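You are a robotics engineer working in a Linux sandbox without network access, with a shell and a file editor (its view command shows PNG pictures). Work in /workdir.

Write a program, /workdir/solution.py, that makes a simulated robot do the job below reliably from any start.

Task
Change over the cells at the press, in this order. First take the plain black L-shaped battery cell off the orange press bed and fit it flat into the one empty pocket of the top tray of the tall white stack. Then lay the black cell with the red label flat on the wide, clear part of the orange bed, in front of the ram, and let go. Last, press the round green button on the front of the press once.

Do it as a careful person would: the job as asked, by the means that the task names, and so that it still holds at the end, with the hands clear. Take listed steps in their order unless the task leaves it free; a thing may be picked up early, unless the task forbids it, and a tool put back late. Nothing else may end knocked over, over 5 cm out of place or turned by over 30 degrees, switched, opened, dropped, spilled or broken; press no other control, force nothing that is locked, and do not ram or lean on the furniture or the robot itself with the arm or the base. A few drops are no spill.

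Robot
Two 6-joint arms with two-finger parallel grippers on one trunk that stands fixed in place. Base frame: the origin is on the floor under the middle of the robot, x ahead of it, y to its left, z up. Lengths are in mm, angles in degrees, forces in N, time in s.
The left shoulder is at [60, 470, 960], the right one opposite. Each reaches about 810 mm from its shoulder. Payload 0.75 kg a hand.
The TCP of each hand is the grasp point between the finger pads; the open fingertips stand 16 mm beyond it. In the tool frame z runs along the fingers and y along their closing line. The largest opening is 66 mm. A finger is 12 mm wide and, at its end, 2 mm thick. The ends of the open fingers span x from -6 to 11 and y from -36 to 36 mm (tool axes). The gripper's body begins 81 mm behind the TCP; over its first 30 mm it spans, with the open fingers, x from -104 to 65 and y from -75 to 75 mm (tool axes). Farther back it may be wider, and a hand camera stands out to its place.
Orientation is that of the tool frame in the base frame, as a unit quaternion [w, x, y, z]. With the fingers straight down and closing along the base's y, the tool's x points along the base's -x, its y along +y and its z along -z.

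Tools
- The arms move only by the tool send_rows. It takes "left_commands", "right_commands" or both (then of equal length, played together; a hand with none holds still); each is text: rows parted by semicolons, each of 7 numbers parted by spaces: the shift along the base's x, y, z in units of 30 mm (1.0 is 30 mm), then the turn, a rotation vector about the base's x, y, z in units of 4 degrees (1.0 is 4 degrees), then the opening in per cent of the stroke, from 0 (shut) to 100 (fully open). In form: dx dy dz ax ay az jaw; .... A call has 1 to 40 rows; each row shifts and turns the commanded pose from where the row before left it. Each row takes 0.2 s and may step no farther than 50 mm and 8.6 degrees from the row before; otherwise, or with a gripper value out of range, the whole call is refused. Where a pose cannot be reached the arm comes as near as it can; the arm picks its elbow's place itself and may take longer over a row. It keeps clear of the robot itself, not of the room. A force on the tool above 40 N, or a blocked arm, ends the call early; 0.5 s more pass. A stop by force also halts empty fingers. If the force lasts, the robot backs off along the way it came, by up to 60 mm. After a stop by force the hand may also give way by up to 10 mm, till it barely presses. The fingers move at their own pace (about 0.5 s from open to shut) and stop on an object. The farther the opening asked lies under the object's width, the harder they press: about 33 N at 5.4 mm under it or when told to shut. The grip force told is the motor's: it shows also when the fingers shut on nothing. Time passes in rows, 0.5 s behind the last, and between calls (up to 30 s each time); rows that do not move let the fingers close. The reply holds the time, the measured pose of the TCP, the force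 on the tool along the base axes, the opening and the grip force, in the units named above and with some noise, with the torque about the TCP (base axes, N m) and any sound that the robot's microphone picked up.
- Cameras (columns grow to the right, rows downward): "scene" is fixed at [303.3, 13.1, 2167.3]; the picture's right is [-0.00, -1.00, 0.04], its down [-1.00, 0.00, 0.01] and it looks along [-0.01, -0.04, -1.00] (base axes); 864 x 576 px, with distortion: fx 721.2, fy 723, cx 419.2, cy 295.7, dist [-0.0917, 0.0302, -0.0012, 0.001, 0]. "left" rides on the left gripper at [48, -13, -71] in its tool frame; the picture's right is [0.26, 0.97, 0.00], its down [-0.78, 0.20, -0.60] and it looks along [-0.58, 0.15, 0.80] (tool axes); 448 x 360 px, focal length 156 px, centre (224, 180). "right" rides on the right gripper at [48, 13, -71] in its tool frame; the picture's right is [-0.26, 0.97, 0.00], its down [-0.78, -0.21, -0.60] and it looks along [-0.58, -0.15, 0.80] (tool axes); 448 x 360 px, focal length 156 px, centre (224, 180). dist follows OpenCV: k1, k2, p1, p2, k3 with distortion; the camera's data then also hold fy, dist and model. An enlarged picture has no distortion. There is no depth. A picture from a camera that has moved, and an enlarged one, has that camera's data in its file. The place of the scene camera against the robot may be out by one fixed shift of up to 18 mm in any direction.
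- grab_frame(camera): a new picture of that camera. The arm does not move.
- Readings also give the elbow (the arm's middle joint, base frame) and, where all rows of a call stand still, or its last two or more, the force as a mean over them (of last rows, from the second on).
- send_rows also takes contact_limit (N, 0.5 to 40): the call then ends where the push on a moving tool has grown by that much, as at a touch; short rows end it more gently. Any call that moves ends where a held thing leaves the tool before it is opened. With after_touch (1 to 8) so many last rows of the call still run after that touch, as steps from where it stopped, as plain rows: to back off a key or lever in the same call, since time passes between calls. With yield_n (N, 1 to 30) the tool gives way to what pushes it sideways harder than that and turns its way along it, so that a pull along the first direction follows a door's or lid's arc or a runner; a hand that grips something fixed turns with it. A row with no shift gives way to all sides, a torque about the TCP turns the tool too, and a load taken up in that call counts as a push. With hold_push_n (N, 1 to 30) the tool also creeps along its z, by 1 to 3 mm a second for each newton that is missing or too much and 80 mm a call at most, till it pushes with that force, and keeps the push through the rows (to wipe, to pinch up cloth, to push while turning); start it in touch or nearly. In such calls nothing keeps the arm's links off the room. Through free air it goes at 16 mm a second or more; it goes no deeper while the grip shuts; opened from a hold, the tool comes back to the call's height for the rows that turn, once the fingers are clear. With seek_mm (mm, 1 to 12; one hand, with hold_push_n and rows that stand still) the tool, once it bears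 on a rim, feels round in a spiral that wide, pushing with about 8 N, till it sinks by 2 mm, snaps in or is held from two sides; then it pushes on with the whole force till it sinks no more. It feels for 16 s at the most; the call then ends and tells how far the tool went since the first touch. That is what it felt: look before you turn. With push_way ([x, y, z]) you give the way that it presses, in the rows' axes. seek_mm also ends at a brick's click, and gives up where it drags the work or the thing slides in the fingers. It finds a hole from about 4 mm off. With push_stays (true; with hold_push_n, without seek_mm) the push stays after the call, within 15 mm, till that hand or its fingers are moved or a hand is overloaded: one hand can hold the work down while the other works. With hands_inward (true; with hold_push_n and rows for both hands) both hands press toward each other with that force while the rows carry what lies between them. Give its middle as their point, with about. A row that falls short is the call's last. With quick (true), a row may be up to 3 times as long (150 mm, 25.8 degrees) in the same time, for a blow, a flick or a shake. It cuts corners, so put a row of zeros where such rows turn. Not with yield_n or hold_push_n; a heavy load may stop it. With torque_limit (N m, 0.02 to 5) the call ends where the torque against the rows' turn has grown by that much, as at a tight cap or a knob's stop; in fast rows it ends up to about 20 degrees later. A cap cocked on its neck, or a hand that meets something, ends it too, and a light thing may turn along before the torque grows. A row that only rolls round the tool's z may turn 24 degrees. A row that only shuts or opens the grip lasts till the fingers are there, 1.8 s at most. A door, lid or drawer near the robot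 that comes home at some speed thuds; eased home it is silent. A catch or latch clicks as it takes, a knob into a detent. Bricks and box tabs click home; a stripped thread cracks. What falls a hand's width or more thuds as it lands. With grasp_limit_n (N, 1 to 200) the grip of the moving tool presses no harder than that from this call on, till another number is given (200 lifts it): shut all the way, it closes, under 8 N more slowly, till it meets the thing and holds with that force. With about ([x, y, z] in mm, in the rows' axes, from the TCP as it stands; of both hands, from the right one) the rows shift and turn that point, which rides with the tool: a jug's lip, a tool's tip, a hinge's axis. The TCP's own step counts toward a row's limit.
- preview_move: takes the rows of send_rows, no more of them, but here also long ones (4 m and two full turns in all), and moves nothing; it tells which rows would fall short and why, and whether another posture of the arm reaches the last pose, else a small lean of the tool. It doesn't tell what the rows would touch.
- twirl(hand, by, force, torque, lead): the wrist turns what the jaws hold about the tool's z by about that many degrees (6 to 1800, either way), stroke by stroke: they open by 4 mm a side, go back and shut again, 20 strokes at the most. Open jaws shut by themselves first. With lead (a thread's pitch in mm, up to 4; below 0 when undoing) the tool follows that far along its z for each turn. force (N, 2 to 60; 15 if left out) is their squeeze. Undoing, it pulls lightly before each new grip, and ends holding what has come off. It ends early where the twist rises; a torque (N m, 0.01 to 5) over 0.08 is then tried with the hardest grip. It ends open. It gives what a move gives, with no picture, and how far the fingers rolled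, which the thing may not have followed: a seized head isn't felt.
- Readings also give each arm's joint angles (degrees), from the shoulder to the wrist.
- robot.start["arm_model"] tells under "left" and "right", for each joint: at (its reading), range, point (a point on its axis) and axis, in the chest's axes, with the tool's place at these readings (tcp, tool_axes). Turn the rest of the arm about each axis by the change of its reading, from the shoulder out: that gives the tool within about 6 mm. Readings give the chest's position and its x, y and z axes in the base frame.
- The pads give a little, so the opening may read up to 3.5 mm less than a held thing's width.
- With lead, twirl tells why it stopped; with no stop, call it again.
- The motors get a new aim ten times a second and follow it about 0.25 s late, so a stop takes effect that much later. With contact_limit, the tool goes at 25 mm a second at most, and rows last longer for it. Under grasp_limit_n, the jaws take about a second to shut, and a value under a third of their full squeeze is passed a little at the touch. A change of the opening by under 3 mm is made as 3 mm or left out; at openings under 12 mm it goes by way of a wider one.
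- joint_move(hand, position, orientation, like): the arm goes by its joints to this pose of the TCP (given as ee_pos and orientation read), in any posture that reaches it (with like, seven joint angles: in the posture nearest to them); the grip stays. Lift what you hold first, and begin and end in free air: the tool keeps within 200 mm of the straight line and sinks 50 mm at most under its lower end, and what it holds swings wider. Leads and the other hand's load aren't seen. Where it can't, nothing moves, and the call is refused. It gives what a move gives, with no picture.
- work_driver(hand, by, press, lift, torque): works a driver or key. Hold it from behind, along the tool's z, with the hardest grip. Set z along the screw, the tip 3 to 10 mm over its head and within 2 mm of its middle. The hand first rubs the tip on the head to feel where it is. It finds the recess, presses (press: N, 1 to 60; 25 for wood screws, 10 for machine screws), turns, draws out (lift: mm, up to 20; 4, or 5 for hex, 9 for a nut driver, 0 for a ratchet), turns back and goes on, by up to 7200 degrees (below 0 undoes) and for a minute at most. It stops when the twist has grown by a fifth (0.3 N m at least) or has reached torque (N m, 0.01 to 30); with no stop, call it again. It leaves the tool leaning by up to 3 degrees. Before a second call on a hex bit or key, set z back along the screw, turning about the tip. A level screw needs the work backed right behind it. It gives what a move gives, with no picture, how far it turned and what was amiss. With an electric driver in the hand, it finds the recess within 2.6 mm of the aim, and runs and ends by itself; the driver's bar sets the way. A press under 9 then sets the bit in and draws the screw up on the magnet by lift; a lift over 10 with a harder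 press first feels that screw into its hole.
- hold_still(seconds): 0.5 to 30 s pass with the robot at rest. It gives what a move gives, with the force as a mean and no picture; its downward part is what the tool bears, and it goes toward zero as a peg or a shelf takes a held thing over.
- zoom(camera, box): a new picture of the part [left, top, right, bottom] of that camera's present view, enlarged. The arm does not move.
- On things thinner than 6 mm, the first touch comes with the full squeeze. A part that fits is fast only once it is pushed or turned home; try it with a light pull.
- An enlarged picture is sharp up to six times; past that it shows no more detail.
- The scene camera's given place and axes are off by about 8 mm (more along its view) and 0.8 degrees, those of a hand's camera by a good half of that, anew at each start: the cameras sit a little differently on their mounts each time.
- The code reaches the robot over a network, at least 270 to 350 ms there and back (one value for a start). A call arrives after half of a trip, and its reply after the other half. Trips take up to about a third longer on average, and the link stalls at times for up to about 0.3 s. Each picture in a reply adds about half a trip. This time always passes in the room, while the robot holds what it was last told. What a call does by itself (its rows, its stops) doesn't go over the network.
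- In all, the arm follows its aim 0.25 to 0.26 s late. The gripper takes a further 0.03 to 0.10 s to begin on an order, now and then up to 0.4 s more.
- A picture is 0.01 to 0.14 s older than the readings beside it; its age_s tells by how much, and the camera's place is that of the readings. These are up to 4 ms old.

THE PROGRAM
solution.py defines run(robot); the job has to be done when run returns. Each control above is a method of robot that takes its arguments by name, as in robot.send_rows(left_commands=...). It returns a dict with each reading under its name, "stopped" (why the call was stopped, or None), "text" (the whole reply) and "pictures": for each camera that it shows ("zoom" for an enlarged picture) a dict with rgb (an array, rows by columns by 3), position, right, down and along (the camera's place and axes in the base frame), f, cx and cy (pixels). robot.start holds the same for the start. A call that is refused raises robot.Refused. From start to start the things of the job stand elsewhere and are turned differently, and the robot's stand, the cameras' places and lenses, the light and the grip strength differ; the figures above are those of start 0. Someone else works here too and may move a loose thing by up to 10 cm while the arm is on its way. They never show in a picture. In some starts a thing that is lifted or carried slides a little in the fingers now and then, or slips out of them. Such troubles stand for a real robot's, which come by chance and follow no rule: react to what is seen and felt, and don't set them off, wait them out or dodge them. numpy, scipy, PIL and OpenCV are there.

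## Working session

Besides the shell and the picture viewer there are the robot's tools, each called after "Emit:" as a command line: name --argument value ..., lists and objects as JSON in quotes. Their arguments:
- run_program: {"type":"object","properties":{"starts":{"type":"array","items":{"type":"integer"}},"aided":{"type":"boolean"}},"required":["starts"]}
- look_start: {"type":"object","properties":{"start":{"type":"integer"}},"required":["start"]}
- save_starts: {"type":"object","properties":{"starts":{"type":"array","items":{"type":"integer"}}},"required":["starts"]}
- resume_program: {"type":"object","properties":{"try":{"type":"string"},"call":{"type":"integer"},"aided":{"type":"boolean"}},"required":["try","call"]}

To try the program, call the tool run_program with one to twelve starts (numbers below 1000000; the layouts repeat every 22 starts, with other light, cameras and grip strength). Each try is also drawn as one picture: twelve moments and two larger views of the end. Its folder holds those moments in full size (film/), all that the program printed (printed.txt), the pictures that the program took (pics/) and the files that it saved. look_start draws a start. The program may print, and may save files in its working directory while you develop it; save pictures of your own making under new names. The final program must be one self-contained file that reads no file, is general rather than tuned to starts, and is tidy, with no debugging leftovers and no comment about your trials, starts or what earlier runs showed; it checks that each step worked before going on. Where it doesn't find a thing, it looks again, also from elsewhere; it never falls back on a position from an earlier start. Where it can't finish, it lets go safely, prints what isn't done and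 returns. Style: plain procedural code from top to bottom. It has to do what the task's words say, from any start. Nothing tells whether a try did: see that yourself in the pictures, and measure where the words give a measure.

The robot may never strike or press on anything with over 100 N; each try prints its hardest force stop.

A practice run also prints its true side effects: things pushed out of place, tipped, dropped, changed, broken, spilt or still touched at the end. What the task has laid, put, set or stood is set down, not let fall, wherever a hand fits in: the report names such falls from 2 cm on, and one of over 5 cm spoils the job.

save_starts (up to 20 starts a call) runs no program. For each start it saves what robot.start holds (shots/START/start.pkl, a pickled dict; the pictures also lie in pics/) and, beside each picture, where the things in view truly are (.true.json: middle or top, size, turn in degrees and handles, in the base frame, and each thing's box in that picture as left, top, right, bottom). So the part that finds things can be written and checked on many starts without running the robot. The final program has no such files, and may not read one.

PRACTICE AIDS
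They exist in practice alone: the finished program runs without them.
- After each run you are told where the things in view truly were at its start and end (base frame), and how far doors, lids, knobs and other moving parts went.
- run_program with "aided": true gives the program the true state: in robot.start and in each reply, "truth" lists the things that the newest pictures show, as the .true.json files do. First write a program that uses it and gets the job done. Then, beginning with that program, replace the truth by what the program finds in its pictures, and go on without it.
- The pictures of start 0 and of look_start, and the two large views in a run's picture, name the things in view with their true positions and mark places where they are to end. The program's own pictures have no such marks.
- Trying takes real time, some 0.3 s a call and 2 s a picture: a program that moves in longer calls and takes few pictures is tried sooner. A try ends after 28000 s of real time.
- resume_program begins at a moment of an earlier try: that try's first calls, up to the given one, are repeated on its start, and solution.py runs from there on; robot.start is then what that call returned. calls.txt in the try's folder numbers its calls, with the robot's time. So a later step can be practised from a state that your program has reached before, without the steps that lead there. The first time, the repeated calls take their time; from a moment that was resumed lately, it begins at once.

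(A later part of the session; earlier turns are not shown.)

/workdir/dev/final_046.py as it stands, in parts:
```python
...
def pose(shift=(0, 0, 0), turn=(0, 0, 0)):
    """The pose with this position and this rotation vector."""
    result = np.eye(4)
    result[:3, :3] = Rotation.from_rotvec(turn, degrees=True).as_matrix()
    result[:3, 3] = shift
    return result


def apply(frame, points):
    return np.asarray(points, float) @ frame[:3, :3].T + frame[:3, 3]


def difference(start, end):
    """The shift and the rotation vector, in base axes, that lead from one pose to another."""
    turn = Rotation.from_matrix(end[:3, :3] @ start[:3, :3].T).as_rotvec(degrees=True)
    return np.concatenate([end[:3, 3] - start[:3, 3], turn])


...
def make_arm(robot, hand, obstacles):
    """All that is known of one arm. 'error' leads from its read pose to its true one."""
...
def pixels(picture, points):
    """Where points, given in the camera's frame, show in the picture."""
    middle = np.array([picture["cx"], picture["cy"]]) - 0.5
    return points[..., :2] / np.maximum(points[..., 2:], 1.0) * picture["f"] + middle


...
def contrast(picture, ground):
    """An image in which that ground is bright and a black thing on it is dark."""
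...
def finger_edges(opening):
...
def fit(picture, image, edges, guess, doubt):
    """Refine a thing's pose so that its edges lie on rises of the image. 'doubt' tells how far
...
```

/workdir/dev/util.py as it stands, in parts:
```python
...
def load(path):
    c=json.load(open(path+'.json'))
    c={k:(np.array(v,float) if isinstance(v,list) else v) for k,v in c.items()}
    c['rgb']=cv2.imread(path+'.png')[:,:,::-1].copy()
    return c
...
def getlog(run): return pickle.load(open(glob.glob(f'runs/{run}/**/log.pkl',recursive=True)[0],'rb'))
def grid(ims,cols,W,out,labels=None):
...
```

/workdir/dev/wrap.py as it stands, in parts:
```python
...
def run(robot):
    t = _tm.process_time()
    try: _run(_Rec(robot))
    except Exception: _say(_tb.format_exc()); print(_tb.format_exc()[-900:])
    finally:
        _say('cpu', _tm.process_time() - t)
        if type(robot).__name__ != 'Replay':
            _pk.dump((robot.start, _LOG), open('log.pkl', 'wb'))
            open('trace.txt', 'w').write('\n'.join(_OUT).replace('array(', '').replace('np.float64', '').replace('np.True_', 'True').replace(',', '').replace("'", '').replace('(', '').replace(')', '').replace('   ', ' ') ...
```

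```bash
cd /workdir; cut -c1-200 runs/047_start82/trace.txt | head -90
```

```text
 1 move@6 l [ 330. 540. 1060. -0. -0. -0.] miss [-1.9 0.7 1.7 -1.1 1. -0. ] w 66.1 e101 F [ 0. -1. 0.]
 2 move@11 r [ 330. -540. 1060. -0. -0. -0.] miss [-2. -0.5 3.6 1.1 0.2 0. ] w 66.1 e101 F [ 7. -0. 0.]
 3 find_bed [435. 6. 875. -0. 0. 0.]
 4 match_tray [444. 321. 860. -90. 0. 0.] [62. 0.] 0.91
 5 move@18 l [ 427.8 327.3 1059.2 -21.2 -4.7 1.8] miss [ 3.2 0.2 -2.8 0.2 -0.2 0.1] w 66.1 e82 F [17. -7. 9.]
 6 match_tray [429. 339. 860. -90. 0. 0.] [62. 0.] 0.64
 6 fix tray True [22.6 -0.4 -4. -4.2 1.6 -0.2] 0.95/297
 6 match_tray [446. 321. 860. -90. 0. 0.] [62. 0.] 0.67
 7 move@24 l [406.3 279.7 895.1 -28.8 -13. 7.1] miss [-4.6 1.4 0.9 0. 0. -0.3] w 66.1 e119 F [ 2. -1. 8.]
 9 move@27 l [412.8 276.2 886.7 -28.8 -13. 7.1] miss [-0.4 0.9 -0.9 0.2 -0.1 -0.1] w 66.1 e118 F [ 4. -1. 8.]
 10 calibrate_camera True [ 40.9 -16.1 -63.3] 0.88/58
 11 move@34 l [ 330. 540. 1060. -0. -0. -0.] miss [ 3.2 -2. 1.9 -0.3 -0.2 0.1] w 66.1 e106 F [-11. -1. -10.]
 12 measure_cell [436.2 67.9 871. -7.4 -0.8 -1. ] 1.00/100
 12 match_cell bed [436.2 67.9 871. -7.4 -0.8 -1. ] 0.83
 12 measure_cell None 0.59/59
 12 measure_cell None 0.59/45
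 12 measure_cell None 0.30/30
 12 measure_cell None 0.46/37
 12 match_cell tray None 0.0
 12 measure_cell [ 401.8 -282.1 756.9 -90.2 0. -1.1] 0.98/98
 12 measure_cell None 0.55/55
 12 measure_cell None 0.37/37
 12 measure_cell None 0.59/59
 12 match_cell bench None 0.0
 13 move@44 l [416.7 88.7 977.2 -46.9 -10.1 10.8] miss [-1.5 0.6 -6.4 0.6 -0. 0.2] w 66.1 e72 F [ 5. -3. 6.]
 14 fix bed True [11.6 6.6 4.1 -2.8 5. 1.8] 0.94/206
 14 measure_cell [431.2 67.2 876.2 -7. 1.5 -0.8] 1.00/100
 14 match_cell bed [431.2 67.2 876.2 -7. 1.5 -0.8] 0.87
 14 plan_grip 0.6 48.0 [444. 259. 860. -90. 0. 0.] 180 0 0
 STOP 15 stopped in row 25 left hand: the force on the tool passed its limit at 40 N the readings are from after the stop; the commanded pose is now the measured one
 15 move@50 l [429.7 54.8 912.5 173. 1.5 -0.8] miss [-14.9 32.7 101.2 2.1 4.3 9.8] w 66.1 e33 F [-20. 24. -13.]
 16 fix bed True [ 9. 6.8 1.3 -2.3 3. 0.4] 0.93/237
 16 measure_cell [431.5 67.3 873. -7.5 1.7 -0.7] 1.00/100
 17 move@54 l [ 395.4 106.4 1045.8 -178.5 4. -2.9] miss [ 2.8 -3.1 -7.7 0.6 0.6 0.2] w 66.1 e35 F [ 21. -26. 10.]
 18 set_opening@55 66.0 66.1 0.1
 18 pick False
 19 fix bed True [ 8.8 6.2 2.3 -2. 2.9 0.3] 0.94/226
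 19 measure_cell [431.4 67.4 873.9 -7.3 1.2 -1.3] 1.00/100
 19 plan_grip 0.7 57.0 [444. 259. 860. -90. 0. 0.] 180 0 -4.5
 20 move@60 l [429.3 50.5 910.1 172.7 1.2 -1.3] miss [-2.8 4.9 1. -0.3 0.3 0.2] w 66.1 e45 F [-13. 16. -1.]
 21 fix bed True [ 8.3 6.6 1.2 -2.4 2.9 1.4] 0.94/90
 21 measure_cell [430.9 67.4 873.2 -7.4 1.4 0.2] 1.00/100
 22 move@63 l [428.8 50.6 884.8 172.6 1.4 0.2] miss [-0.6 1. -0.6 0.2 0.1 0.1] w 57.1 e48 F [ 3. -5. 6.]
 23 fix bed True [ 8.2 6.8 1. -2.6 3. 1.9] 1.00/67
 23 measure_cell [430.5 67.9 873.1 -7.2 1.2 0.7] 1.00/100
 24 move@66 lT [428.4 51. 872.8 172.8 1.2 0.7] miss [-0. 0.4 2. -0. -0.1 0.1] w 57.1 e50 F [ 15. -20. 4.]
 25 fix bed True [ 8.4 7.2 1.3 -2.6 3.1 1.9] 1.00/60
 25 measure_cell [430.7 67.9 873.2 -7.2 1.1 0.8] 1.00/99
 26 move@68 lT [428.6 51.1 871. 172.8 1.1 0.8] miss [ 0.1 0.6 4.3 -0.4 -0.4 0. ] w 57.4 e51 F [ 2. -2. 11.]
 27 fix bed True [ 8.6 6.9 1.5 -2.4 3. 1.9] 1.00/60
 27 measure_cell [431. 67.7 873.5 -7.3 1.1 0.7] 1.00/99
 28 move@71 l [428.9 51.3 875.4 172.8 0.7 1. ] miss [0. 0.1 0. 0. 0. 0. ] w 57.4 e51 F [ 11. -14. 9.]
 29 set_opening@73 0 35.0 23.0
 30 move@75 l [429.4 51.6 910.2 172.9 0.6 1. ] miss [-0.1 -1. -4.2 0.4 0.3 -0.1] w 35.0 e45 F [ -3. 4. -10.]
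 30 pick True
 32 move@88 l [432.1 259. 896.7 90.1 0.2 0.4] miss [-1.9 -0.3 9.7 -0.7 3. -0.4] w 35.0 e94 F [ 2. -2. 7.]
 33 fix tray True [14.3 7.1 1.3 -3.6 1.8 1.7] 0.95/177
 34 move@91 l [430.9 258.7 874.1 89.5 0.5 1.5] miss [-0.5 1.2 -0.3 -0.2 0. 0.2] w 35.0 e99 F [ 4. -1. 7.]
 35 fix tray True [14.8 7.8 0.9 -3.3 1.8 2.3] 0.83/134
 36 move@94 l [430.9 258.7 874. 89.5 0.6 1.4] miss [-1. 0. -1.2 -0.2 0.1 -0. ] w 35.0 e99 F [-11. 7. -0.]
 37 fix tray True [15. 7.8 1.3 -3.4 1.8 2.2] 0.85/139
 38 move@97 lT [431. 258.9 860.9 89.6 0. 2. ] miss [ 0.8 -0.3 3. 0.1 -0.1 0.1] w 35.0 e100 F [ 2. -2. 8.]
 39 fix tray True [15.2 8. 1.3 -3.3 1.7 2.4] 0.77/107
 40 set_opening@99 40.0 40.3 0.1
 41 move@101 l [432.9 258.8 899. 89.9 -0.4 1.9] miss [ 0.9 -0.1 -0.3 0.3 0.3 -0. ] w 40.0 e97 F [ -2. 0. -10.]
 42 set_opening@103 66.0 66.1 0.1
 42 put True
 43 fix tray True [14.3 7.1 1.6 -3.3 1.8 1.7] 0.86/234
 43 measure_cell [444. 258. 858.7 -90.6 -0.4 -1.6] 0.92/92
 43 lies_in_pocket True [ 1. -0. -1.3 -0.6 1.6 -0.4]
 44 move@112 l [ 330. 540. 1060. -0. -0. -0.] miss [ 1.7 -1.8 4.2 -1.3 1.3 0.1] w 66.1 e105 F [12. 3. 8.]
 45 move@121 r [ 410. -3.3 1000.6 53.1 -8.9 -11.9] miss [ 2.1 0.2 -12.1 -1.1 0.5 0.1] w 66.1 e40 F [-13. -19. -5.]
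 46 fix bed True [21. -3.6 -2.7 -2.4 3.1 1.8] 0.93/184
 47 move@125 r [410. 19. 910.1 54.4 -8.6 -12.1] miss [-2.1 -2.9 -1. -0.1 0.1 0.1] w 66.1 e61 F [4. 5. 6.]
 48 calibrate_camera True [ 43.9 6.5 -69.6] 0.71/51
 50 move@136 r [ 330. -540. 1060. -0. -0. -0.] miss [ 2.3 2.3 10.7 0.1 -0.5 -0.2] w 66.1 e103 F [-7. 1. -6.]
 51 measure_cell [ 402.1 -282.3 755.9 -90.5 1.5 -1.2] 1.00/100
 51 match_cell bench [ 402.1 -282.3 755.9 -90.5 1.5 -1.2] 0.86
 51 measure_cell None 0.49/49
 51 measure_cell None 0.43/43
 51 match_cell bed None 0.0
 52 move@144 r [ 377.1 -296. 862.1 28.8 -13. -7.1] miss [-3.3 -2.9 -2.1 -0.2 -0. -0.2] w 66.1 e131 F [2. 1. 8.]
 53 fix bench True [13.5 -4.8 -2.8 -2.3 3.1 2. ] False
 53 measure_cell [ 403. -288.1 759.6 -88.4 0.4 -0. ] 1.00/100
 53 match_cell bench [ 403. -288.1 759.6 -88.4 0.4 -0. ] 0.88
 53 plan_grip 1.3 48.0 [435. 54. 875. -90. 0. 0.] 180 22 0
 54 move@150 r [ 390.5 -288.5 798. 91.6 0.9 -21.5] miss [-1.9 0. -0.6 1. 1.4 -0. ] w 66.1 e125 F [4. 2. 7.]
 55 fix bench True [13.5 -4.8 -2.8 -2.3 3.1 2. ] False
 55 measure_cell None 0.28/27
 55 measure_cell [ 430.8 -302.5 752.3 -88.  0.4 2.4] 0.97/85
```

```bash
cd /workdir; cat > dev/t31.py <<'E'
from util import *
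import sys, json
d=sys.argv[1]; ns=[int(x) for x in sys.argv[3:]]
ims=[];lab=[]
for n in ns:
    p=d+'/pics/%03d_zoom.png'%n
    ims.append(cv2.imread(p)[...,::-1].copy()); lab.append(str(n))
grid(ims,4,400,sys.argv[2],lab)
E
python3 dev/t31.py runs/046_start82 v/b.png 21 23 26 33 36 38 41 48 51 56 61 70 72 75 82 84; python3 dev/t31.py runs/046_start82 v/c.png 88 90 95 102 105 109 123 126 132 139 146 153 160 166 173 186
```

```text
(no output)
```

View /workdir/v/b.png

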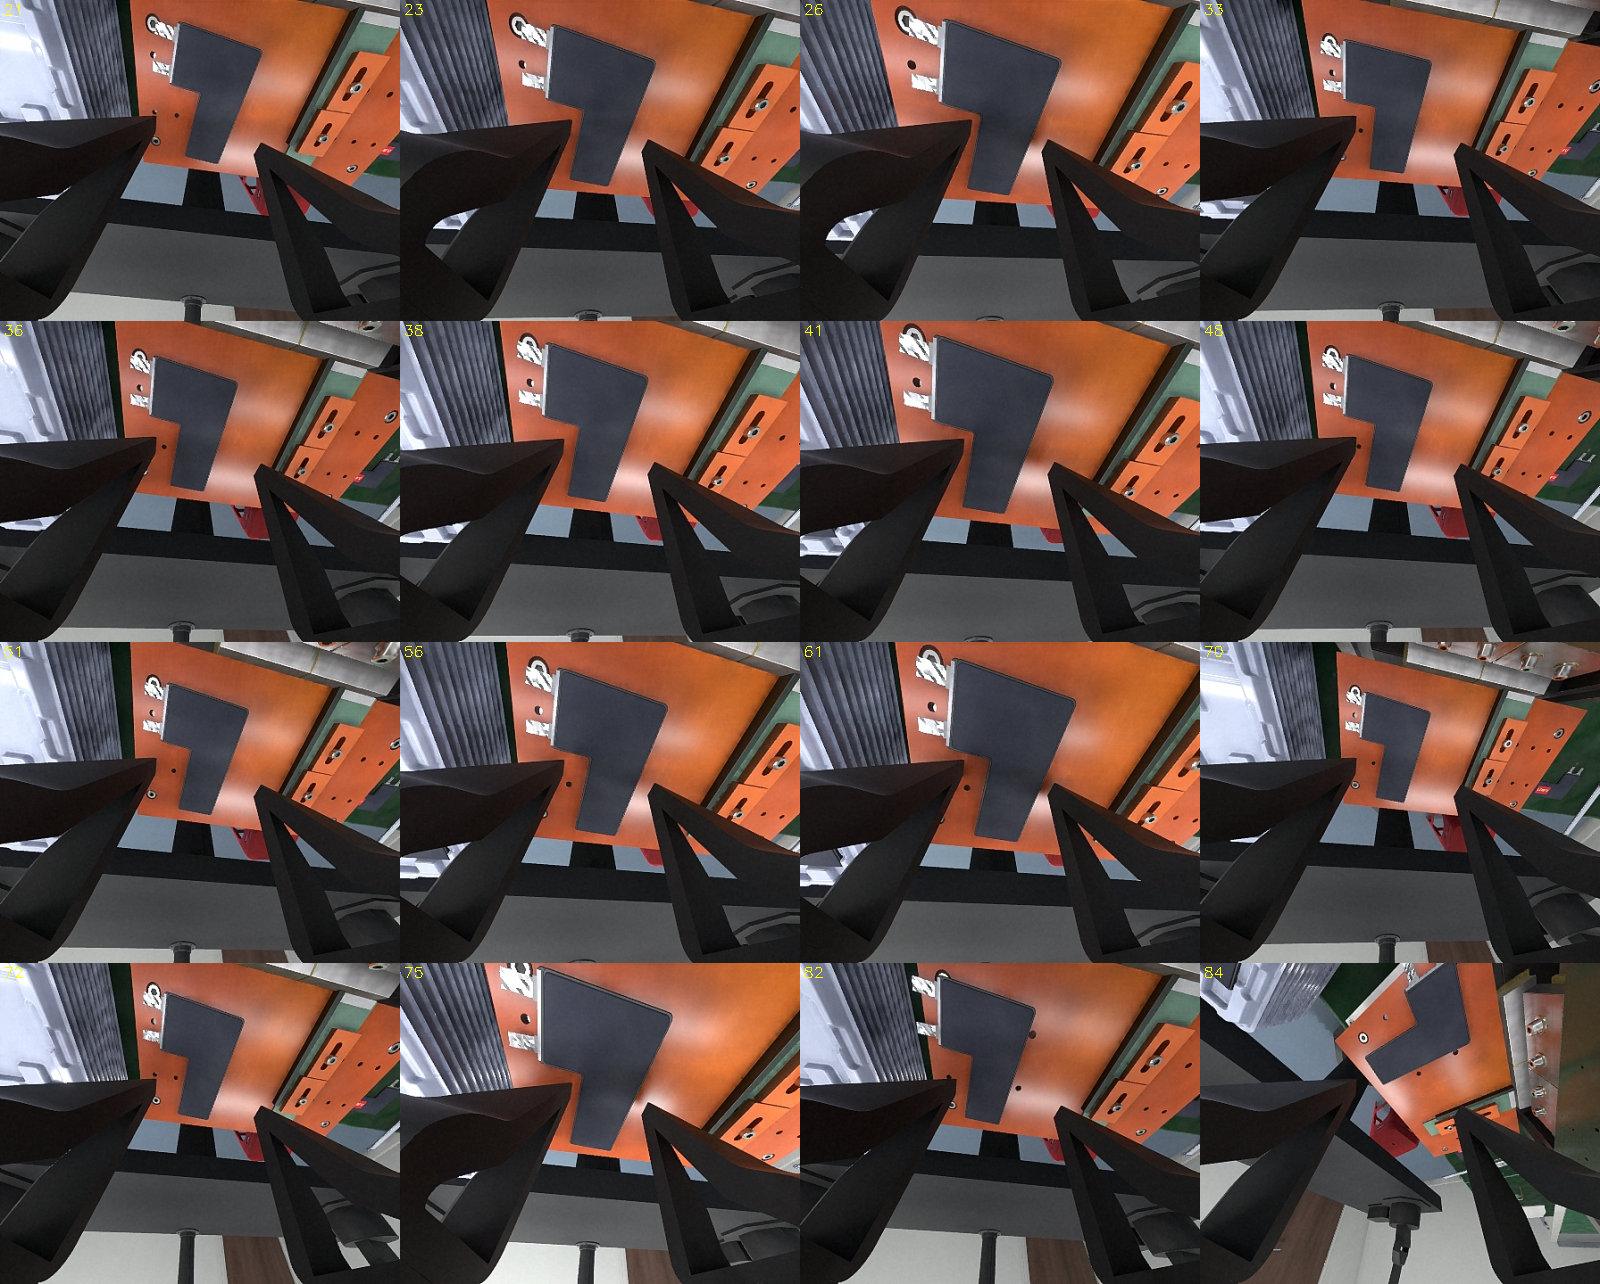

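View /workdir/v/c.png

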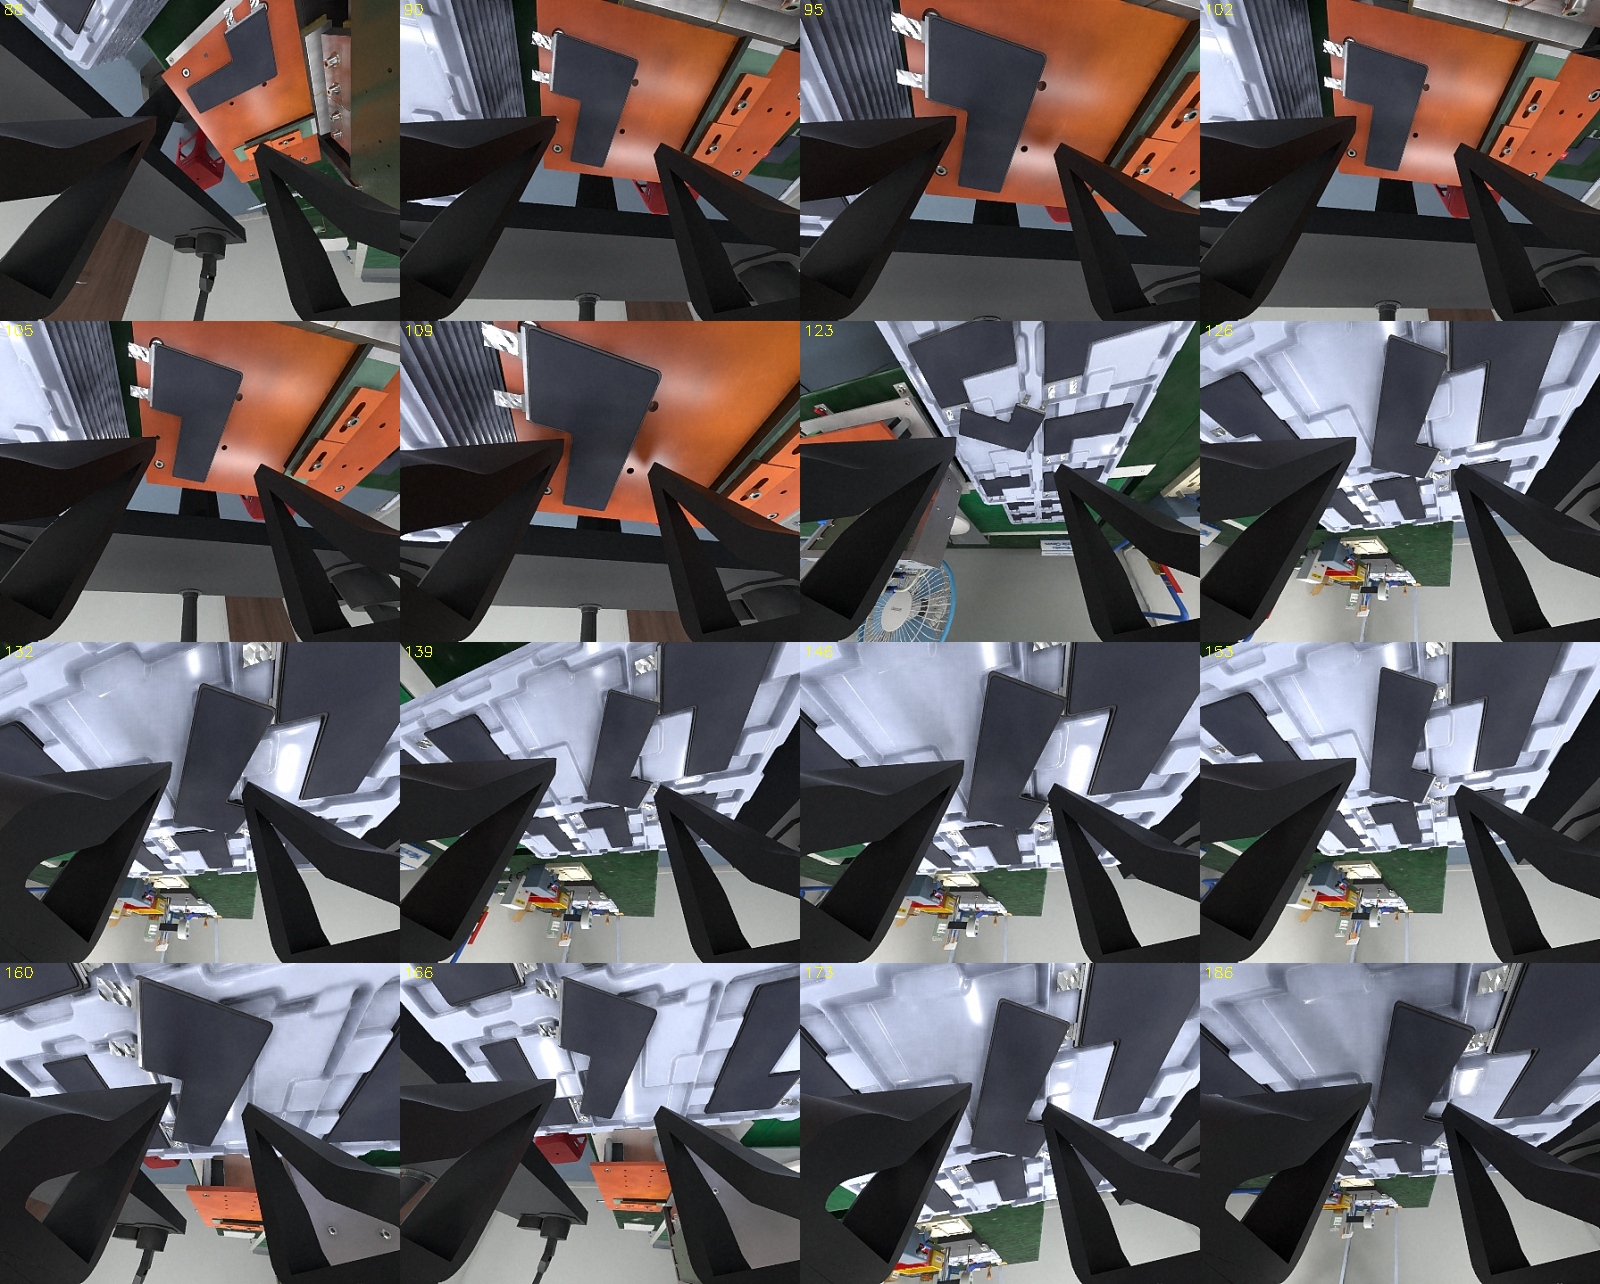

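```bash
cd /workdir; cat dev/util.py; ls runs/046_start82/pics | head -24; cat runs/046_start82/pics/012_zoom.json; echo; cat runs/046_start82/pics/000_left.json; echo; ls runs/047_start82/pics | head -30; grep -h calibrate_camera runs/0[2-4]*/trace.txt | wc -l; ls dev
```

```text
import cv2,json,numpy as np
from scipy.spatial.transform import Rotation as Rot
def load(path):
    c=json.load(open(path+'.json'))
    c={k:(np.array(v,float) if isinstance(v,list) else v) for k,v in c.items()}
    c['rgb']=cv2.imread(path+'.png')[:,:,::-1].copy()
    return c
def proj(c,P):
    d=np.asarray(P,float)-c['position']
    x,y,z=d@c['right'],d@c['down'],d@c['along']
    x=x/z;y=y/z
    if 'dist' in c:
        k1,k2,p1,p2,k3=c['dist']; r=x*x+y*y; g=1+k1*r+k2*r*r+k3*r**3
        x,y=x*g+2*p1*x*y+p2*(r+2*x*x),y*g+p1*(r+2*y*y)+2*p2*x*y
    return np.stack([c['cx']+c['f']*x,c['cy']+c.get('fy',c['f'])*y],-1)
def rect(c,ctr,yaw,hx,hy,s,grid=10):
    # image right = local x, up = local y
    u=np.arange(-hx,hx,1/s);v=np.arange(hy,-hy,-1/s)
    U,V=np.meshgrid(u,v);a=np.radians(yaw)
    P=np.stack([ctr[0]+U*np.cos(a)-V*np.sin(a),ctr[1]+U*np.sin(a)+V*np.cos(a),0*U+ctr[2]],-1)
    m=(proj(c,P)-.5).astype(np.float32)
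    im=cv2.remap(c['rgb'][:,:,::-1],m[...,0],m[...,1],cv2.INTER_CUBIC)
    return im
def ticks(im,hx,hy,s,grid=10):
    im=im.copy()
    for x in range(-int(hx//grid)*grid,int(hx)+1,grid):
        px=int((x+hx)*s); cv2.putText(im,str(x),(px-8,12),0,.35,(0,0,255),1)
        for y in range(-int(hy//grid)*grid,int(hy)+1,grid):
            py=int((hy-y)*s); cv2.circle(im,(px,py),1,(0,0,255),-1)
    for y in range(-int(hy//grid)*grid,int(hy)+1,grid):
        cv2.putText(im,str(y),(0,int((hy-y)*s)+4),0,.35,(0,0,255),1)
    return im
import pickle,glob
def getlog(run): return pickle.load(open(glob.glob(f'runs/{run}/**/log.pkl',recursive=True)[0],'rb'))
def grid(ims,cols,W,out,labels=None):
    o=[]
    for k,im in enumerate(ims):
        s=W/im.shape[1]
        im=cv2.resize(np.ascontiguousarray(im[:,:,::-1]),(W,int(im.shape[0]*s)),interpolation=cv2.INTER_AREA if s<1 else cv2.INTER_CUBIC)
        cv2.putText(im,str(labels[k] if labels else k),(3,14),0,.5,(0,255,255),1); o.append(im)
    H=max(i.shape[0] for i in o)
    o=[cv2.copyMakeBorder(i,0,H-i.shape[0],0,0,cv2.BORDER_CONSTANT) for i in o]
    while len(o)%cols:o.append(np.zeros_like(o[0]))
    cv2.imwrite(out,np.vstack([np.hstack(o[k:k+cols]) for k in range(0,len(o),cols)]))
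000_left.json
000_left.png
000_right.json
000_right.png
000_scene.json
000_scene.png
005_zoom.json
005_zoom.png
006_zoom.json
006_zoom.png
009_zoom.json
009_zoom.png
012_zoom.json
012_zoom.png
015_zoom.json
015_zoom.png
018_zoom.json
018_zoom.png
021_zoom.json
021_zoom.png
023_zoom.json
023_zoom.png
026_zoom.json
026_zoom.png
{"position": [313.6, 298.1, 970.5], "right": [0.2552, 0.9668, 0.0143], "down": [0.5994, -0.1698, 0.7822], "along": [0.7587, -0.191, -0.6228], "f": 324.3, "cx": 251.0, "cy": 197.6, "age_s": 0.016}
{"position": [214.1, 110.1, 1147.3], "right": [-0.2552, 0.9668, 0.0112], "down": [0.7795, 0.1988, 0.594], "along": [0.5721, 0.1602, -0.8044], "f": 156.3, "cx": 224.0, "cy": 180.0, "age_s": 0.042}
000_left.json
000_left.png
000_right.json
000_right.png
000_scene.json
000_scene.png
005_zoom.json
005_zoom.png
006_zoom.json
006_zoom.png
009_zoom.json
009_zoom.png
012_zoom.json
012_zoom.png
014_zoom.json
014_zoom.png
017_zoom.json
017_zoom.png
020_zoom.json
020_zoom.png
023_zoom.json
023_zoom.png
026_zoom.json
026_zoom.png
029_zoom.json
029_zoom.png
031_zoom.json
031_zoom.png
034_zoom.json
034_zoom.png
120
R.npy
base.py
build.py
core.py
final_032.py
final_037.py
final_046.py
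grid.py
hy.py
mk7.sh
mont.py
mountL.npy
off.py
pocket.pkl
replay.py
sh.npy
strip.py
strip2.py
strip3.py
strip4.py
strip5.py
sub.py
sum.py
summ.py
t1.py
t10.py
t11.py
t12.py
t13.py
t14.py
t15.py
t16.py
t17.py
t18.py
t19.py
t2.py
t20.py
t21.py
t22.py
t23.py
t24.py
t25.py
t26.py
t27.py
t28.py
t29.py
t3.py
t30.py
t31.py
t32.py
t33.py
t34.py
t35.py
t4.py
t5.py
t6.py
t7.py
t8.py
t9.py
trayfits.pkl
util.py
vis0.py
wrap.py
x1.py
x10.py
x11.py
x2.py
x3.py
x4.py
x5.py
x6.py
x7.py
x8.py
x9.py
```

```bash
cd /workdir; for f in runs/0[2-4]*/trace.txt; do grep -H calibrate_camera $f | sed 's/runs.//; s/.trace.txt//; s/calibrate_camera//' | tr '\n' ' '; echo; done | grep -v '^$' | cut -c1-170
```

```text
022_start17: 8  True [ 54.2 -10.6 -73. ] 0.94/68 022_start17: 39  True [ 52.6 11.5 -81.5] 0.76/55 
022_start18: 8  True [ 49.7 -14.8 -70.6] 0.93/67 022_start18: 39  True [ 51.3 13.9 -73.8] 0.83/60 
022_start19: 8  True [ 54.6 -14. -73.4] 0.97/70 022_start19: 39  True [ 44.6 13.9 -71.8] 0.71/51 
022_start20: 8  True [ 42.7 -9.4 -69.6] 0.86/62 022_start20: 43  True [ 48.2 12.2 -69.6] 0.74/53 
022_start21: 8  True [ 54.4 -8.2 -74.4] 0.94/68 022_start21: 40  True [ 49.2 14.3 -72.9] 0.86/62 
022_start22: 8  True [ 53.1 -13.4 -76.1] 0.97/70 022_start22: 44  True [ 49.3 14.4 -71.9] 0.81/58 
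022_start23: 8  True [ 46.3 -13.1 -73.9] 0.94/68 022_start23: 83  True [ 44.2 11.1 -70.4] 0.74/53 
022_start29: 8  True [ 48.3 -14.1 -70.6] 0.94/68 022_start29: 41  True [ 48.7 15.2 -77.1] 0.85/61 
025_start11: 8  True [ 43.7 -15.4 -69.4] 0.91/64 025_start11: 46  True [ 49.8 15.6 -68.9] 0.78/56 
026_start11: 8  True [ 43.7 -15.4 -69.4] 0.91/64 026_start11: 46  True [ 49.8 15.6 -68.9] 0.78/56 
027_start21: 8  True [ 54.4 -8.2 -74.4] 0.94/68 027_start21: 40  True [ 49.2 14.3 -72.9] 0.86/62 
028_start30: 8  True [ 50.2 -13. -68.8] 0.99/71 028_start30: 40  True [ 45.7 14.5 -68.2] 0.71/51 
028_start31: 8  True [ 42.6 -13.2 -72.5] 0.90/65 028_start31: 43  True [ 48.5 10.4 -67.1] 0.76/55 
028_start32: 8  True [ 51.1 -15.5 -69.2] 0.96/69 028_start32: 42  True [ 47.3 13.3 -70.2] 0.75/54 
028_start33: 8  True [ 49.2 -13.9 -67.5] 0.90/65 028_start33: 57  True [ 52.8 11.9 -76.2] 0.78/56 
028_start34: 8  True [ 46.6 -9. -71.2] 0.96/69 028_start34: 60  True [ 56.7 15.2 -74.9] 0.76/55 
028_start35: 8  True [ 44.9 -12.6 -65.6] 0.99/70 028_start35: 42  True [ 45.2 10.3 -65.2] 0.69/50 
028_start36: 8  True [ 53.3 -13.3 -79.9] 0.96/69 028_start36: 43  True [ 50.8 16.6 -71.9] 0.81/58 
028_start44: 8  True [ 45.9 -13.2 -68.3] 0.99/71 028_start44: 44  True [ 43.7 16.7 -71.5] 0.77/54 
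028_start45: 8  True [ 41.9 -12.3 -70.9] 0.92/66 028_start45: 44  True [ 49.1 14.6 -70.4] 0.78/56 
028_start51: 8  True [ 53.7 -17.4 -74.2] 0.96/69 028_start51: 56  True [ 48.1 13.4 -70.6] 0.83/60 
029_start30: 8  True [ 50.2 -13. -68.8] 0.99/71 
030_start36: 8  True [ 53.3 -13.3 -79.9] 0.96/69 
031_start45: 8  True [ 41.9 -12.3 -70.9] 0.92/66 031_start45: 44  True [ 49.1 14.6 -70.4] 0.78/56 
033_start39: 8  True [ 49.8 -8.8 -72.9] 0.93/67 033_start39: 41  True [ 47.6 10.6 -78.5] 0.75/54 
033_start43: 8  True [ 48.1 -9.5 -70.9] 0.93/67 033_start43: 43  True [ 44.3 14.2 -62.6] 0.75/52 
034_start47: 8  True [ 52.8 -15.1 -72.1] 0.94/68 034_start47: 14  True [ 48.4 10.3 -71.6] 0.62/45 
036_start11: 8  True [ 43.6 -15.4 -69.2] 0.91/64 036_start11: 18  True [ 49.7 15.6 -68.7] 0.51/37 
036_start21: 8  True [ 54.4 -8.2 -74.5] 0.93/67 036_start21: 14  True [ 49.1 14.3 -72.7] 0.71/51 
036_start45: 8  True [ 41.9 -12.3 -70.9] 0.90/65 036_start45: 14  True [ 49. 14.6 -70.3] 0.69/50 
036_start47: 8  True [ 52.8 -15.1 -72.1] 0.96/69 036_start47: 13  True [ 48.5 10.3 -71.5] 0.62/45 
040_start62: 8  True [ 45.1 -9.9 -67.6] 0.97/70 040_start62: 39  True [ 44.4 15.4 -74.6] 0.81/58 
040_start63: 8  True [ 43.9 -11.4 -71.5] 0.89/64 040_start63: 41  True [ 46.8 15.8 -68.3] 0.72/51 
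040_start64: 8  True [ 52.6 -11.9 -75.8] 0.94/68 040_start64: 47  True [ 43.7 9.7 -73.9] 0.68/49 
040_start65: 8  True [ 50.3 -14.1 -74.2] 0.92/66 040_start65: 38  True [ 44.5 16.5 -69.9] 0.76/53 
040_start66: 8  True [ 51.2 -17. -77.4] 0.99/71 040_start66: 42  True [ 46.1 14.6 -74.1] 0.81/58 
040_start67: 8  True [ 46.1 -15. -73.9] 0.94/68 040_start67: 69  True [ 44.6 14.9 -71.5] 0.76/55 
040_start68: 8  True [ 48.4 -12.9 -71.2] 0.83/60 040_start68: 42  True [ 57.8 12.5 -77.7] 0.89/64 
040_start69: 8  True [ 43.5 -16.1 -65. ] 0.91/62 040_start69: 47  True [ 45.4 10.7 -70.5] 0.81/58 
040_start70: 8  True [ 47.6 -12. -73.9] 0.92/66 040_start70: 42  True [ 49.3 15. -78. ] 0.76/55 
040_start71: 8  True [ 48.7 -11.9 -68.4] 0.94/68 040_start71: 39  True [ 48. 13.8 -74.9] 0.89/64 
040_start72: 8  True [ 51.5 -11.9 -67.7] 0.92/66 040_start72: 42  True [ 46.3 10.1 -70.8] 0.78/56 
040_start73: 8  True [ 48.7 -12.7 -81.8] 0.97/70 040_start73: 45  True [ 48.1 14. -72.8] 0.81/58 
044_start11: 8  True [ 43.7 -15.4 -69.2] 0.91/64 044_start11: 16  True [ 49.6 15.7 -68.8] 0.64/46 
044_start21: 8  True [ 54.4 -8.2 -74.4] 0.93/67 044_start21: 14  True [ 49. 14.4 -72.7] 0.69/50 
044_start47: 8  True [ 52.8 -15.1 -72. ] 0.94/68 044_start47: 18  True [ 48.4 10.3 -71.6] 0.56/40 
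044_start53: 8  True [ 50.4 -11.5 -75.3] 0.96/69 044_start53: 13  True [ 46. 11.3 -67.5] 0.74/53 
044_start56: 8  True [ 43.8 -14.6 -74. ] 0.92/66 044_start56: 13  True [ 48.2 13.4 -68.5] 0.74/53 
044_start57: 8  True [ 48. -9.1 -68.7] 0.97/70 044_start57: 15  True [ 39.8 9.2 -61. ] 0.72/50 
044_start60: 8  True [ 46.7 -16.6 -70.8] 0.89/63 044_start60: 14  True [ 46.4 10.4 -74.8] 0.69/50 
044_start62: 8  True [ 45.1 -9.9 -67.6] 0.97/70 044_start62: 14  True [ 44.4 15.5 -74.3] 0.72/52 
044_start64: 8  True [ 52.6 -11.8 -75.8] 0.93/67 044_start64: 13  True [ 43.6 9.7 -73.9] 0.67/48 
044_start66: 8  True [ 51.2 -17. -77.5] 0.99/71 044_start66: 13  True [ 46.1 14.7 -74.1] 0.71/51 
044_start69: 8  True [ 43.5 -16.2 -65. ] 0.91/62 044_start69: 13  True [ 45.4 10.6 -70.5] 0.61/44 
044_start72: 8  True [ 51.5 -11.9 -67.7] 0.92/66 044_start72: 13  True [ 46.2 10. -70.8] 0.81/58 
045_start21: 8  True [ 54.4 -8.2 -74.5] 0.93/67 045_start21: 14  True [ 49. 14.4 -72.7] 0.71/51 
045_start47: 8  True [ 52.8 -15.2 -72.1] 0.96/69 045_start47: 14  True [ 48.4 10.4 -71.6] 0.61/44 
045_start53: 8  True [ 50.3 -11.4 -75.3] 0.94/68 045_start53: 13  True [ 46.1 11.3 -67.5] 0.74/53 
045_start72: 8  True [ 51.6 -11.8 -67.7] 0.92/66 045_start72: 13  True [ 46.2 10. -70.8] 0.81/58 
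047_start80: 8  True [ 47.6 -13. -75.9] 0.88/63 047_start80: 42  True [ 48.5 13. -71.4] 0.85/61 
047_start82: 10  True [ 40.9 -16.1 -63.3] 0.88/58 047_start82: 48  True [ 43.9 6.5 -69.6] 0.71/51 
```

```bash
cd /workdir; cat > dev/t40.py <<'E'
from util import *
import sys, types
sys.path.insert(0,'/workdir/dev')
import final_046 as S
from numpy.linalg import inv
np.set_printoptions(precision=1,suppress=True,linewidth=200)
start,log=getlog('047_start82')
rob=types.SimpleNamespace(start=start)
arm=S.make_arm(rob,'left',[])
ims=[];lab=[]
for path in ['runs/046_start82/pics/012_zoom','runs/047_start82/pics/012_zoom','runs/047_start82/pics/014_zoom']:
    p=load(path); p['eye']=arm['mount']; p['clear']=np.ones(p['rgb'].shape[:2],np.float32)
    e=S.finger_edges(66.1)
    im=S.contrast(p,'tray')
    out=p['rgb'].copy(); out=cv2.resize(out,None,fx=2,fy=2)
    for doubt,col in (([5,5,5,.5,.5,.5],(255,0,0)),([10,10,10,.5,.5,.5],(0,255,0))):
        f,sh,c=S.fit(p,im,e,np.eye(4),doubt)
        print(path,doubt[0],(inv(f)@arm['mount'])[:3,3],S.difference(np.eye(4),f),round(sh,2),c)
        for q in S.pixels(p,S.apply(inv(arm['mount'])@f,e[0])): cv2.circle(out,tuple(((q+.5)*2).astype(int)),2,col,-1)
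    for q in S.pixels(p,S.apply(inv(arm['mount']),e[0])): cv2.circle(out,tuple(((q+.5)*2).astype(int)),1,(255,255,0),-1)
    ims.append(out); lab.append(path[5:])
grid(ims,2,800,'v/a.png',lab)
E
python3 dev/t40.py
```

```text
runs/046_start82/pics/012_zoom 5 [ 43.9 -15.1 -71.4] [5.1 2.3 0.6 0.1 0.1 0. ] 0.62 44
runs/046_start82/pics/012_zoom 10 [ 40.8 -16.2 -63.3] [ 8.2  3.6 -7.6 -0.1  0.1  0.1] 0.88 58
runs/047_start82/pics/012_zoom 5 [ 44.2 -14.9 -72.2] [ 4.9  2.2  1.3  0.1  0.1 -0.1] 0.59 42
runs/047_start82/pics/012_zoom 10 [ 40.8 -16.2 -63.3] [ 8.2  3.6 -7.6 -0.1  0.1  0.1] 0.88 58
runs/047_start82/pics/014_zoom 5 [ 40.9 -16.1 -63.3] [ 8.2  3.6 -7.6 -0.1  0.1  0. ] 0.88 58
runs/047_start82/pics/014_zoom 10 [ 40.8 -16.1 -63.3] [ 8.2  3.6 -7.6 -0.1  0.1  0. ] 0.88 58
```

View /workdir/v/a.png

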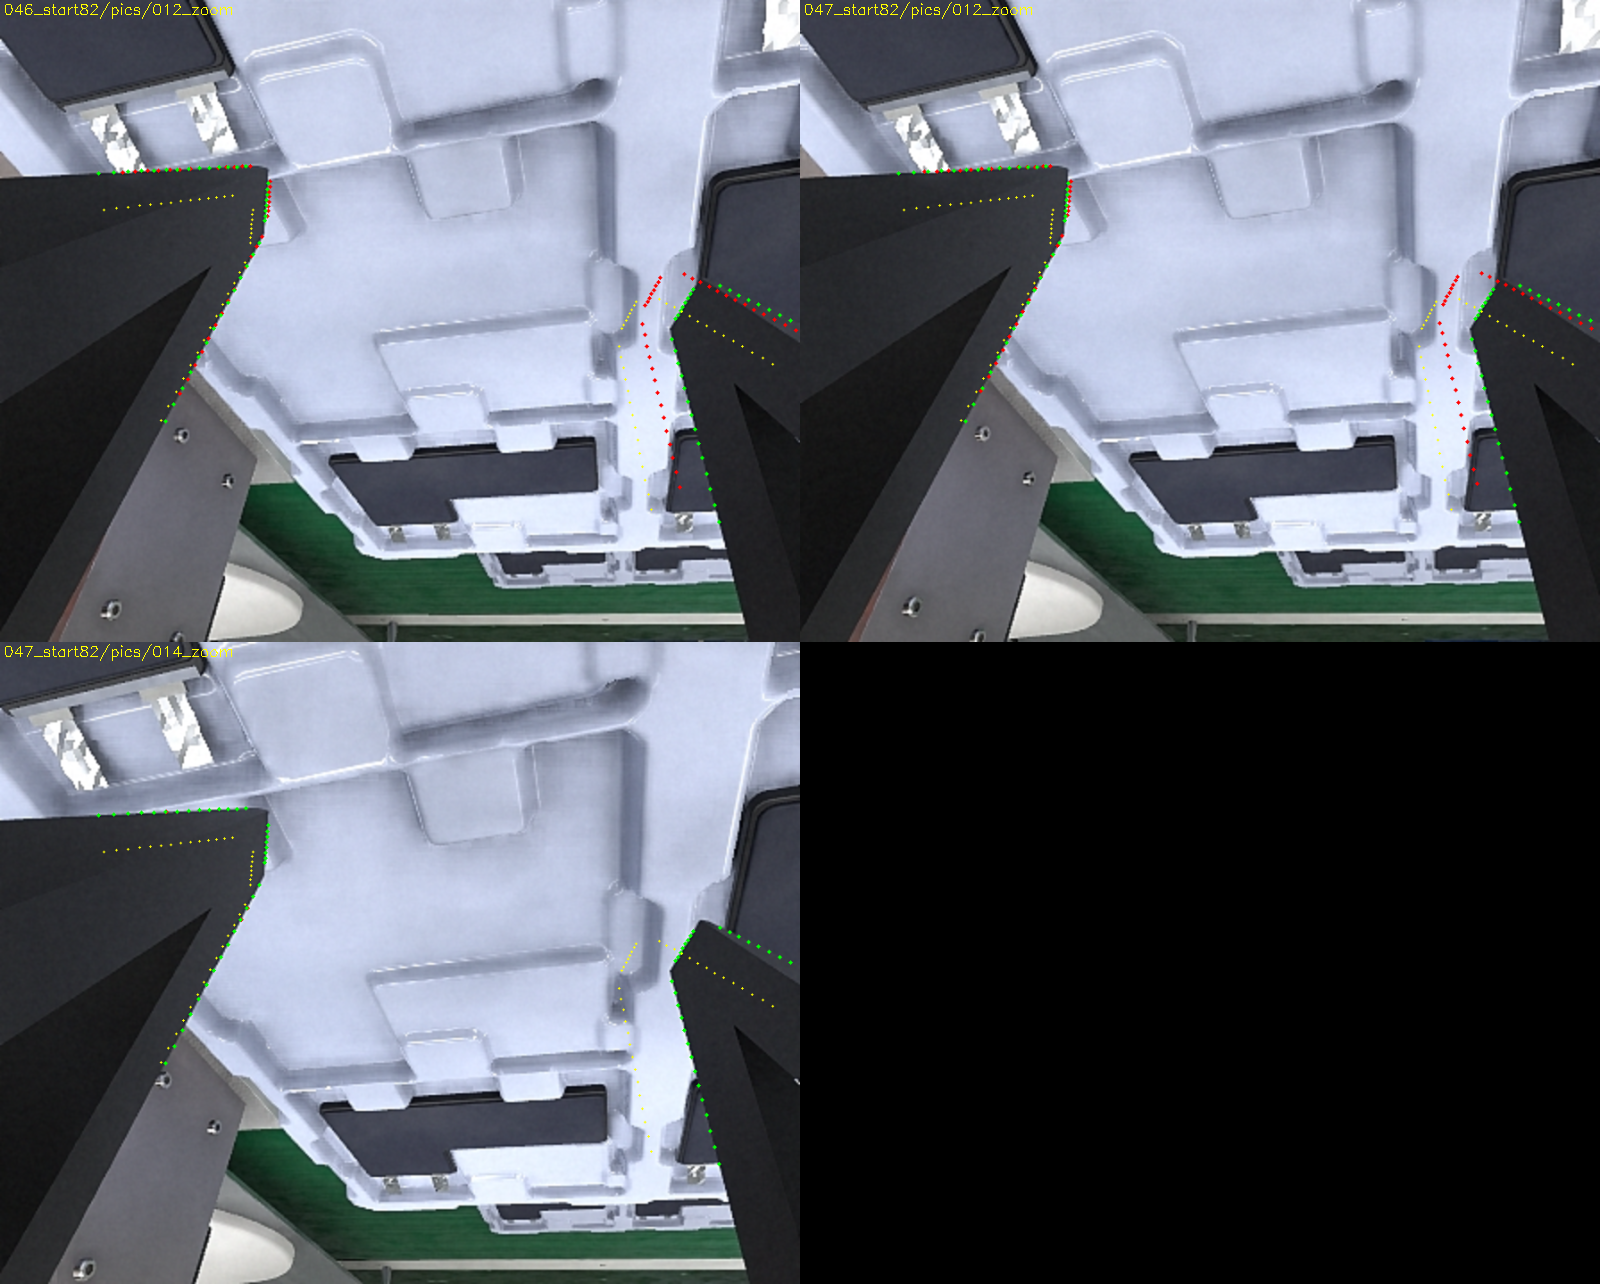

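```bash
cd /workdir; nproc; cat > dev/t41.py <<'E'
from util import *
import sys, types, os
sys.path.insert(0,'/workdir/dev')
import final_046 as S
from numpy.linalg import inv, norm
from multiprocessing import Pool
cv2.setNumThreads(1)
np.set_printoptions(precision=1,suppress=True,linewidth=200)
start,log=getlog('047_start82')
rob=types.SimpleNamespace(start=start)
M={h:S.make_arm(rob,h,[])['mount'] for h in ('left','right')}
items={}
for d in sorted(glob.glob('runs/0[2-4]*')):
    if int(d[5:8])<22: continue
    k=0
    for j in sorted(glob.glob(d+'/pics/*_zoom.json'))[:120]:
        c=json.load(open(j))
        if 315<c['f']<335 and c['position'][2]<1100 and c['along'][2]<-.4:
            hand='left' if c['position'][1]>150 else 'right'
            items.setdefault((d.split('start')[1],hand,round(c['position'][2]/12)),j[:-5])
E=S.finger_edges(66.1)
def prep(key):
    p=load(items[key]); p['eye']=M[key[1]]; p['clear']=np.ones(p['rgb'].shape[:2],np.float32)
    return p,S.contrast(p,'tray' if key[1]=='left' else 'bed')
def truth(key):
    p,im=prep(key)
    fs=[S.fit(p,im,E,S.pose([x,y,z]),[5,5,5,.5,.5,.5]) for x in (-7,0,7) for y in (-5,0,5) for z in (-7,0,7)]
    b=max(fs,key=lambda r:r[2]); 
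    for _ in range(2): b=S.fit(p,im,E,S.pose(b[0][:3,3]),[3,3,3,.5,.5,.5])
    others=[f[2] for f in fs if norm(f[0][:3,3]-b[0][:3,3])>2.5]
    return key,b,max(others+[0]),fs[13]
if __name__=='__main__':
    with Pool() as P: R=P.map(truth,list(items))
    pickle.dump((items,R),open('dev/calib.pkl','wb'))
    print(len(R))
    for key,b,o,n in R:
        e=norm(n[0][:3,3]-b[0][:3,3])
        if e>1 or o>b[2]-10: print(key,items[key],b[0][:3,3],round(b[1],2),b[2],'rival',o,'nominal',n[0][:3,3],round(n[1],2),n[2])
    for h in M:
        T=np.array([b[0][:3,3] for k,b,o,n in R if k[1]==h]); print(h,len(T),T.mean(0),T.std(0),abs(T).max(0), np.percentile([b[1] for k,b,o,n in R if k[1]==h],[0,5,25,50,100])*100)
E
time python3 dev/t41.py
```

```text
2
132
('17', 'left', 80) runs/022_start17/pics/012_zoom [-5.4 -2.4  2.2] 0.94 68 rival 61 nominal [-5.4 -2.4  2.2] 0.94 68
('18', 'left', 80) runs/022_start18/pics/012_zoom [-0.7  2.4 -0.2] 0.93 67 rival 60 nominal [-0.7  2.4 -0.2] 0.93 67
('22', 'left', 80) runs/022_start22/pics/011_zoom [-3.9  0.8  5.6] 0.97 70 rival 61 nominal [-3.9  0.8  5.6] 0.97 70
('47', 'left', 80) runs/032_start47/pics/012_zoom [-4.1  2.3  1.4] 0.94 68 rival 61 nominal [-4.1  2.3  1.4] 0.94 68
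('11', 'right', 82) runs/036_start11/pics/021_zoom [-0.6 -4.2 -1.9] 0.51 37 rival 28 nominal [-0.6 -4.2 -1.9] 0.51 37
('11', 'right', 81) runs/036_start11/pics/023_zoom [-0.6 -4.2 -2. ] 0.58 42 rival 39 nominal [-0.6 -4.2 -2. ] 0.58 42
('82', 'left', 81) runs/046_start82/pics/012_zoom [ 8.2  3.6 -7.6] 0.88 58 rival 44 nominal [5.1 2.3 0.6] 0.62 44
left 65 [1.3 0.1 0. ] [3.8 2.4 4.1] [ 8.2  6.  11.5] [83.3 85.8 90.3 93.1 98.6]
right 67 [ 1.5 -1.2  0.5] [3.5 2.7 3.8] [9.8 7.1 9.8] [51.4 59.2 70.8 76.4 88.9]
real	0m48.110s
user	1m27.377s
sys	0m0.603s
```

```bash
cd /workdir; cat > dev/t42.py <<'E'
from t41 import *
import time
items_,R=pickle.load(open('dev/calib.pkl','rb'))
D=[5,5,5,.5,.5,.5]
def A(f): return f([0,0,0],D)
def B(f): return max([f([0,0,0],D),f([0,0,0],[10,10,10,.5,.5,.5])],key=lambda r:r[2])
def C(f): return max([f([x,y,z],D) for x in (-5,5) for y in (-4,4) for z in (-5,5)],key=lambda r:r[2])
def C2(f):
    b=C(f); return f(b[0][:3,3],D,True)
def F(f): return max([f([x,y,z],D) for x in (-7,0,7) for y in (-5,0,5) for z in (-7,0,7)],key=lambda r:r[2])
def job(a):
    i,(key,b,o,n)=a
    p,im=prep(key); rng=np.random.default_rng(i); out=[]
    for t in range(4):
        off=rng.normal(size=3)*[5,3.6,5.5]
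        base=b[0][:3,3]-off
        f=lambda s,d,ab=False:S.fit(p,im,E,S.pose(np.add(s,0 if ab else base)),d)
        row=[]
        for alg in (A,B,C,C2,F):
            r=alg(f); row.append((norm(r[0][:3,3]-b[0][:3,3]),r[1]))
        out.append((key,off,row))
    return out
if __name__=='__main__':
    with Pool() as P: O=sum(P.map(job,list(enumerate(R))),[])
    for h in ('left','right'):
        e=np.array([[x[0] for x in r] for k,o,r in O if k[1]==h]); s=np.array([[x[1] for x in r] for k,o,r in O if k[1]==h])
        print(h,len(e),'>1.2mm',(e>1.2).sum(0),'and share>.6',((e>1.2)&(s>.6)).sum(0),'p90',np.percentile(e,90,axis=0)*10)
    for k,o,r in O:
        if r[3][0]>1.2 or r[4][0]>1.2: print(k,o,np.round(r,2).ravel()*[1,100]*1 if 0 else [(round(a,1),round(b,2)) for a,b in r])
E
cd dev; sed -i "s/^from util import \*/from util import *\nimport os; os.chdir('\/workdir')/" t41.py; cd ..; time python3 dev/t42.py | sed 's/np.float64//g'
```

```text
left 260 >1.2mm [35  4  0  0  0] and share>.6 [8 0 0 0 0] p90 [100.7   0.2   0.2   0.    0.3]
right 268 >1.2mm [17  3  0  0  0] and share>.6 [0 0 0 0 0] p90 [0.3 0.2 0.3 0.  0.2]
real	4m48.307s
user	9m23.355s
sys	0m0.299s
```

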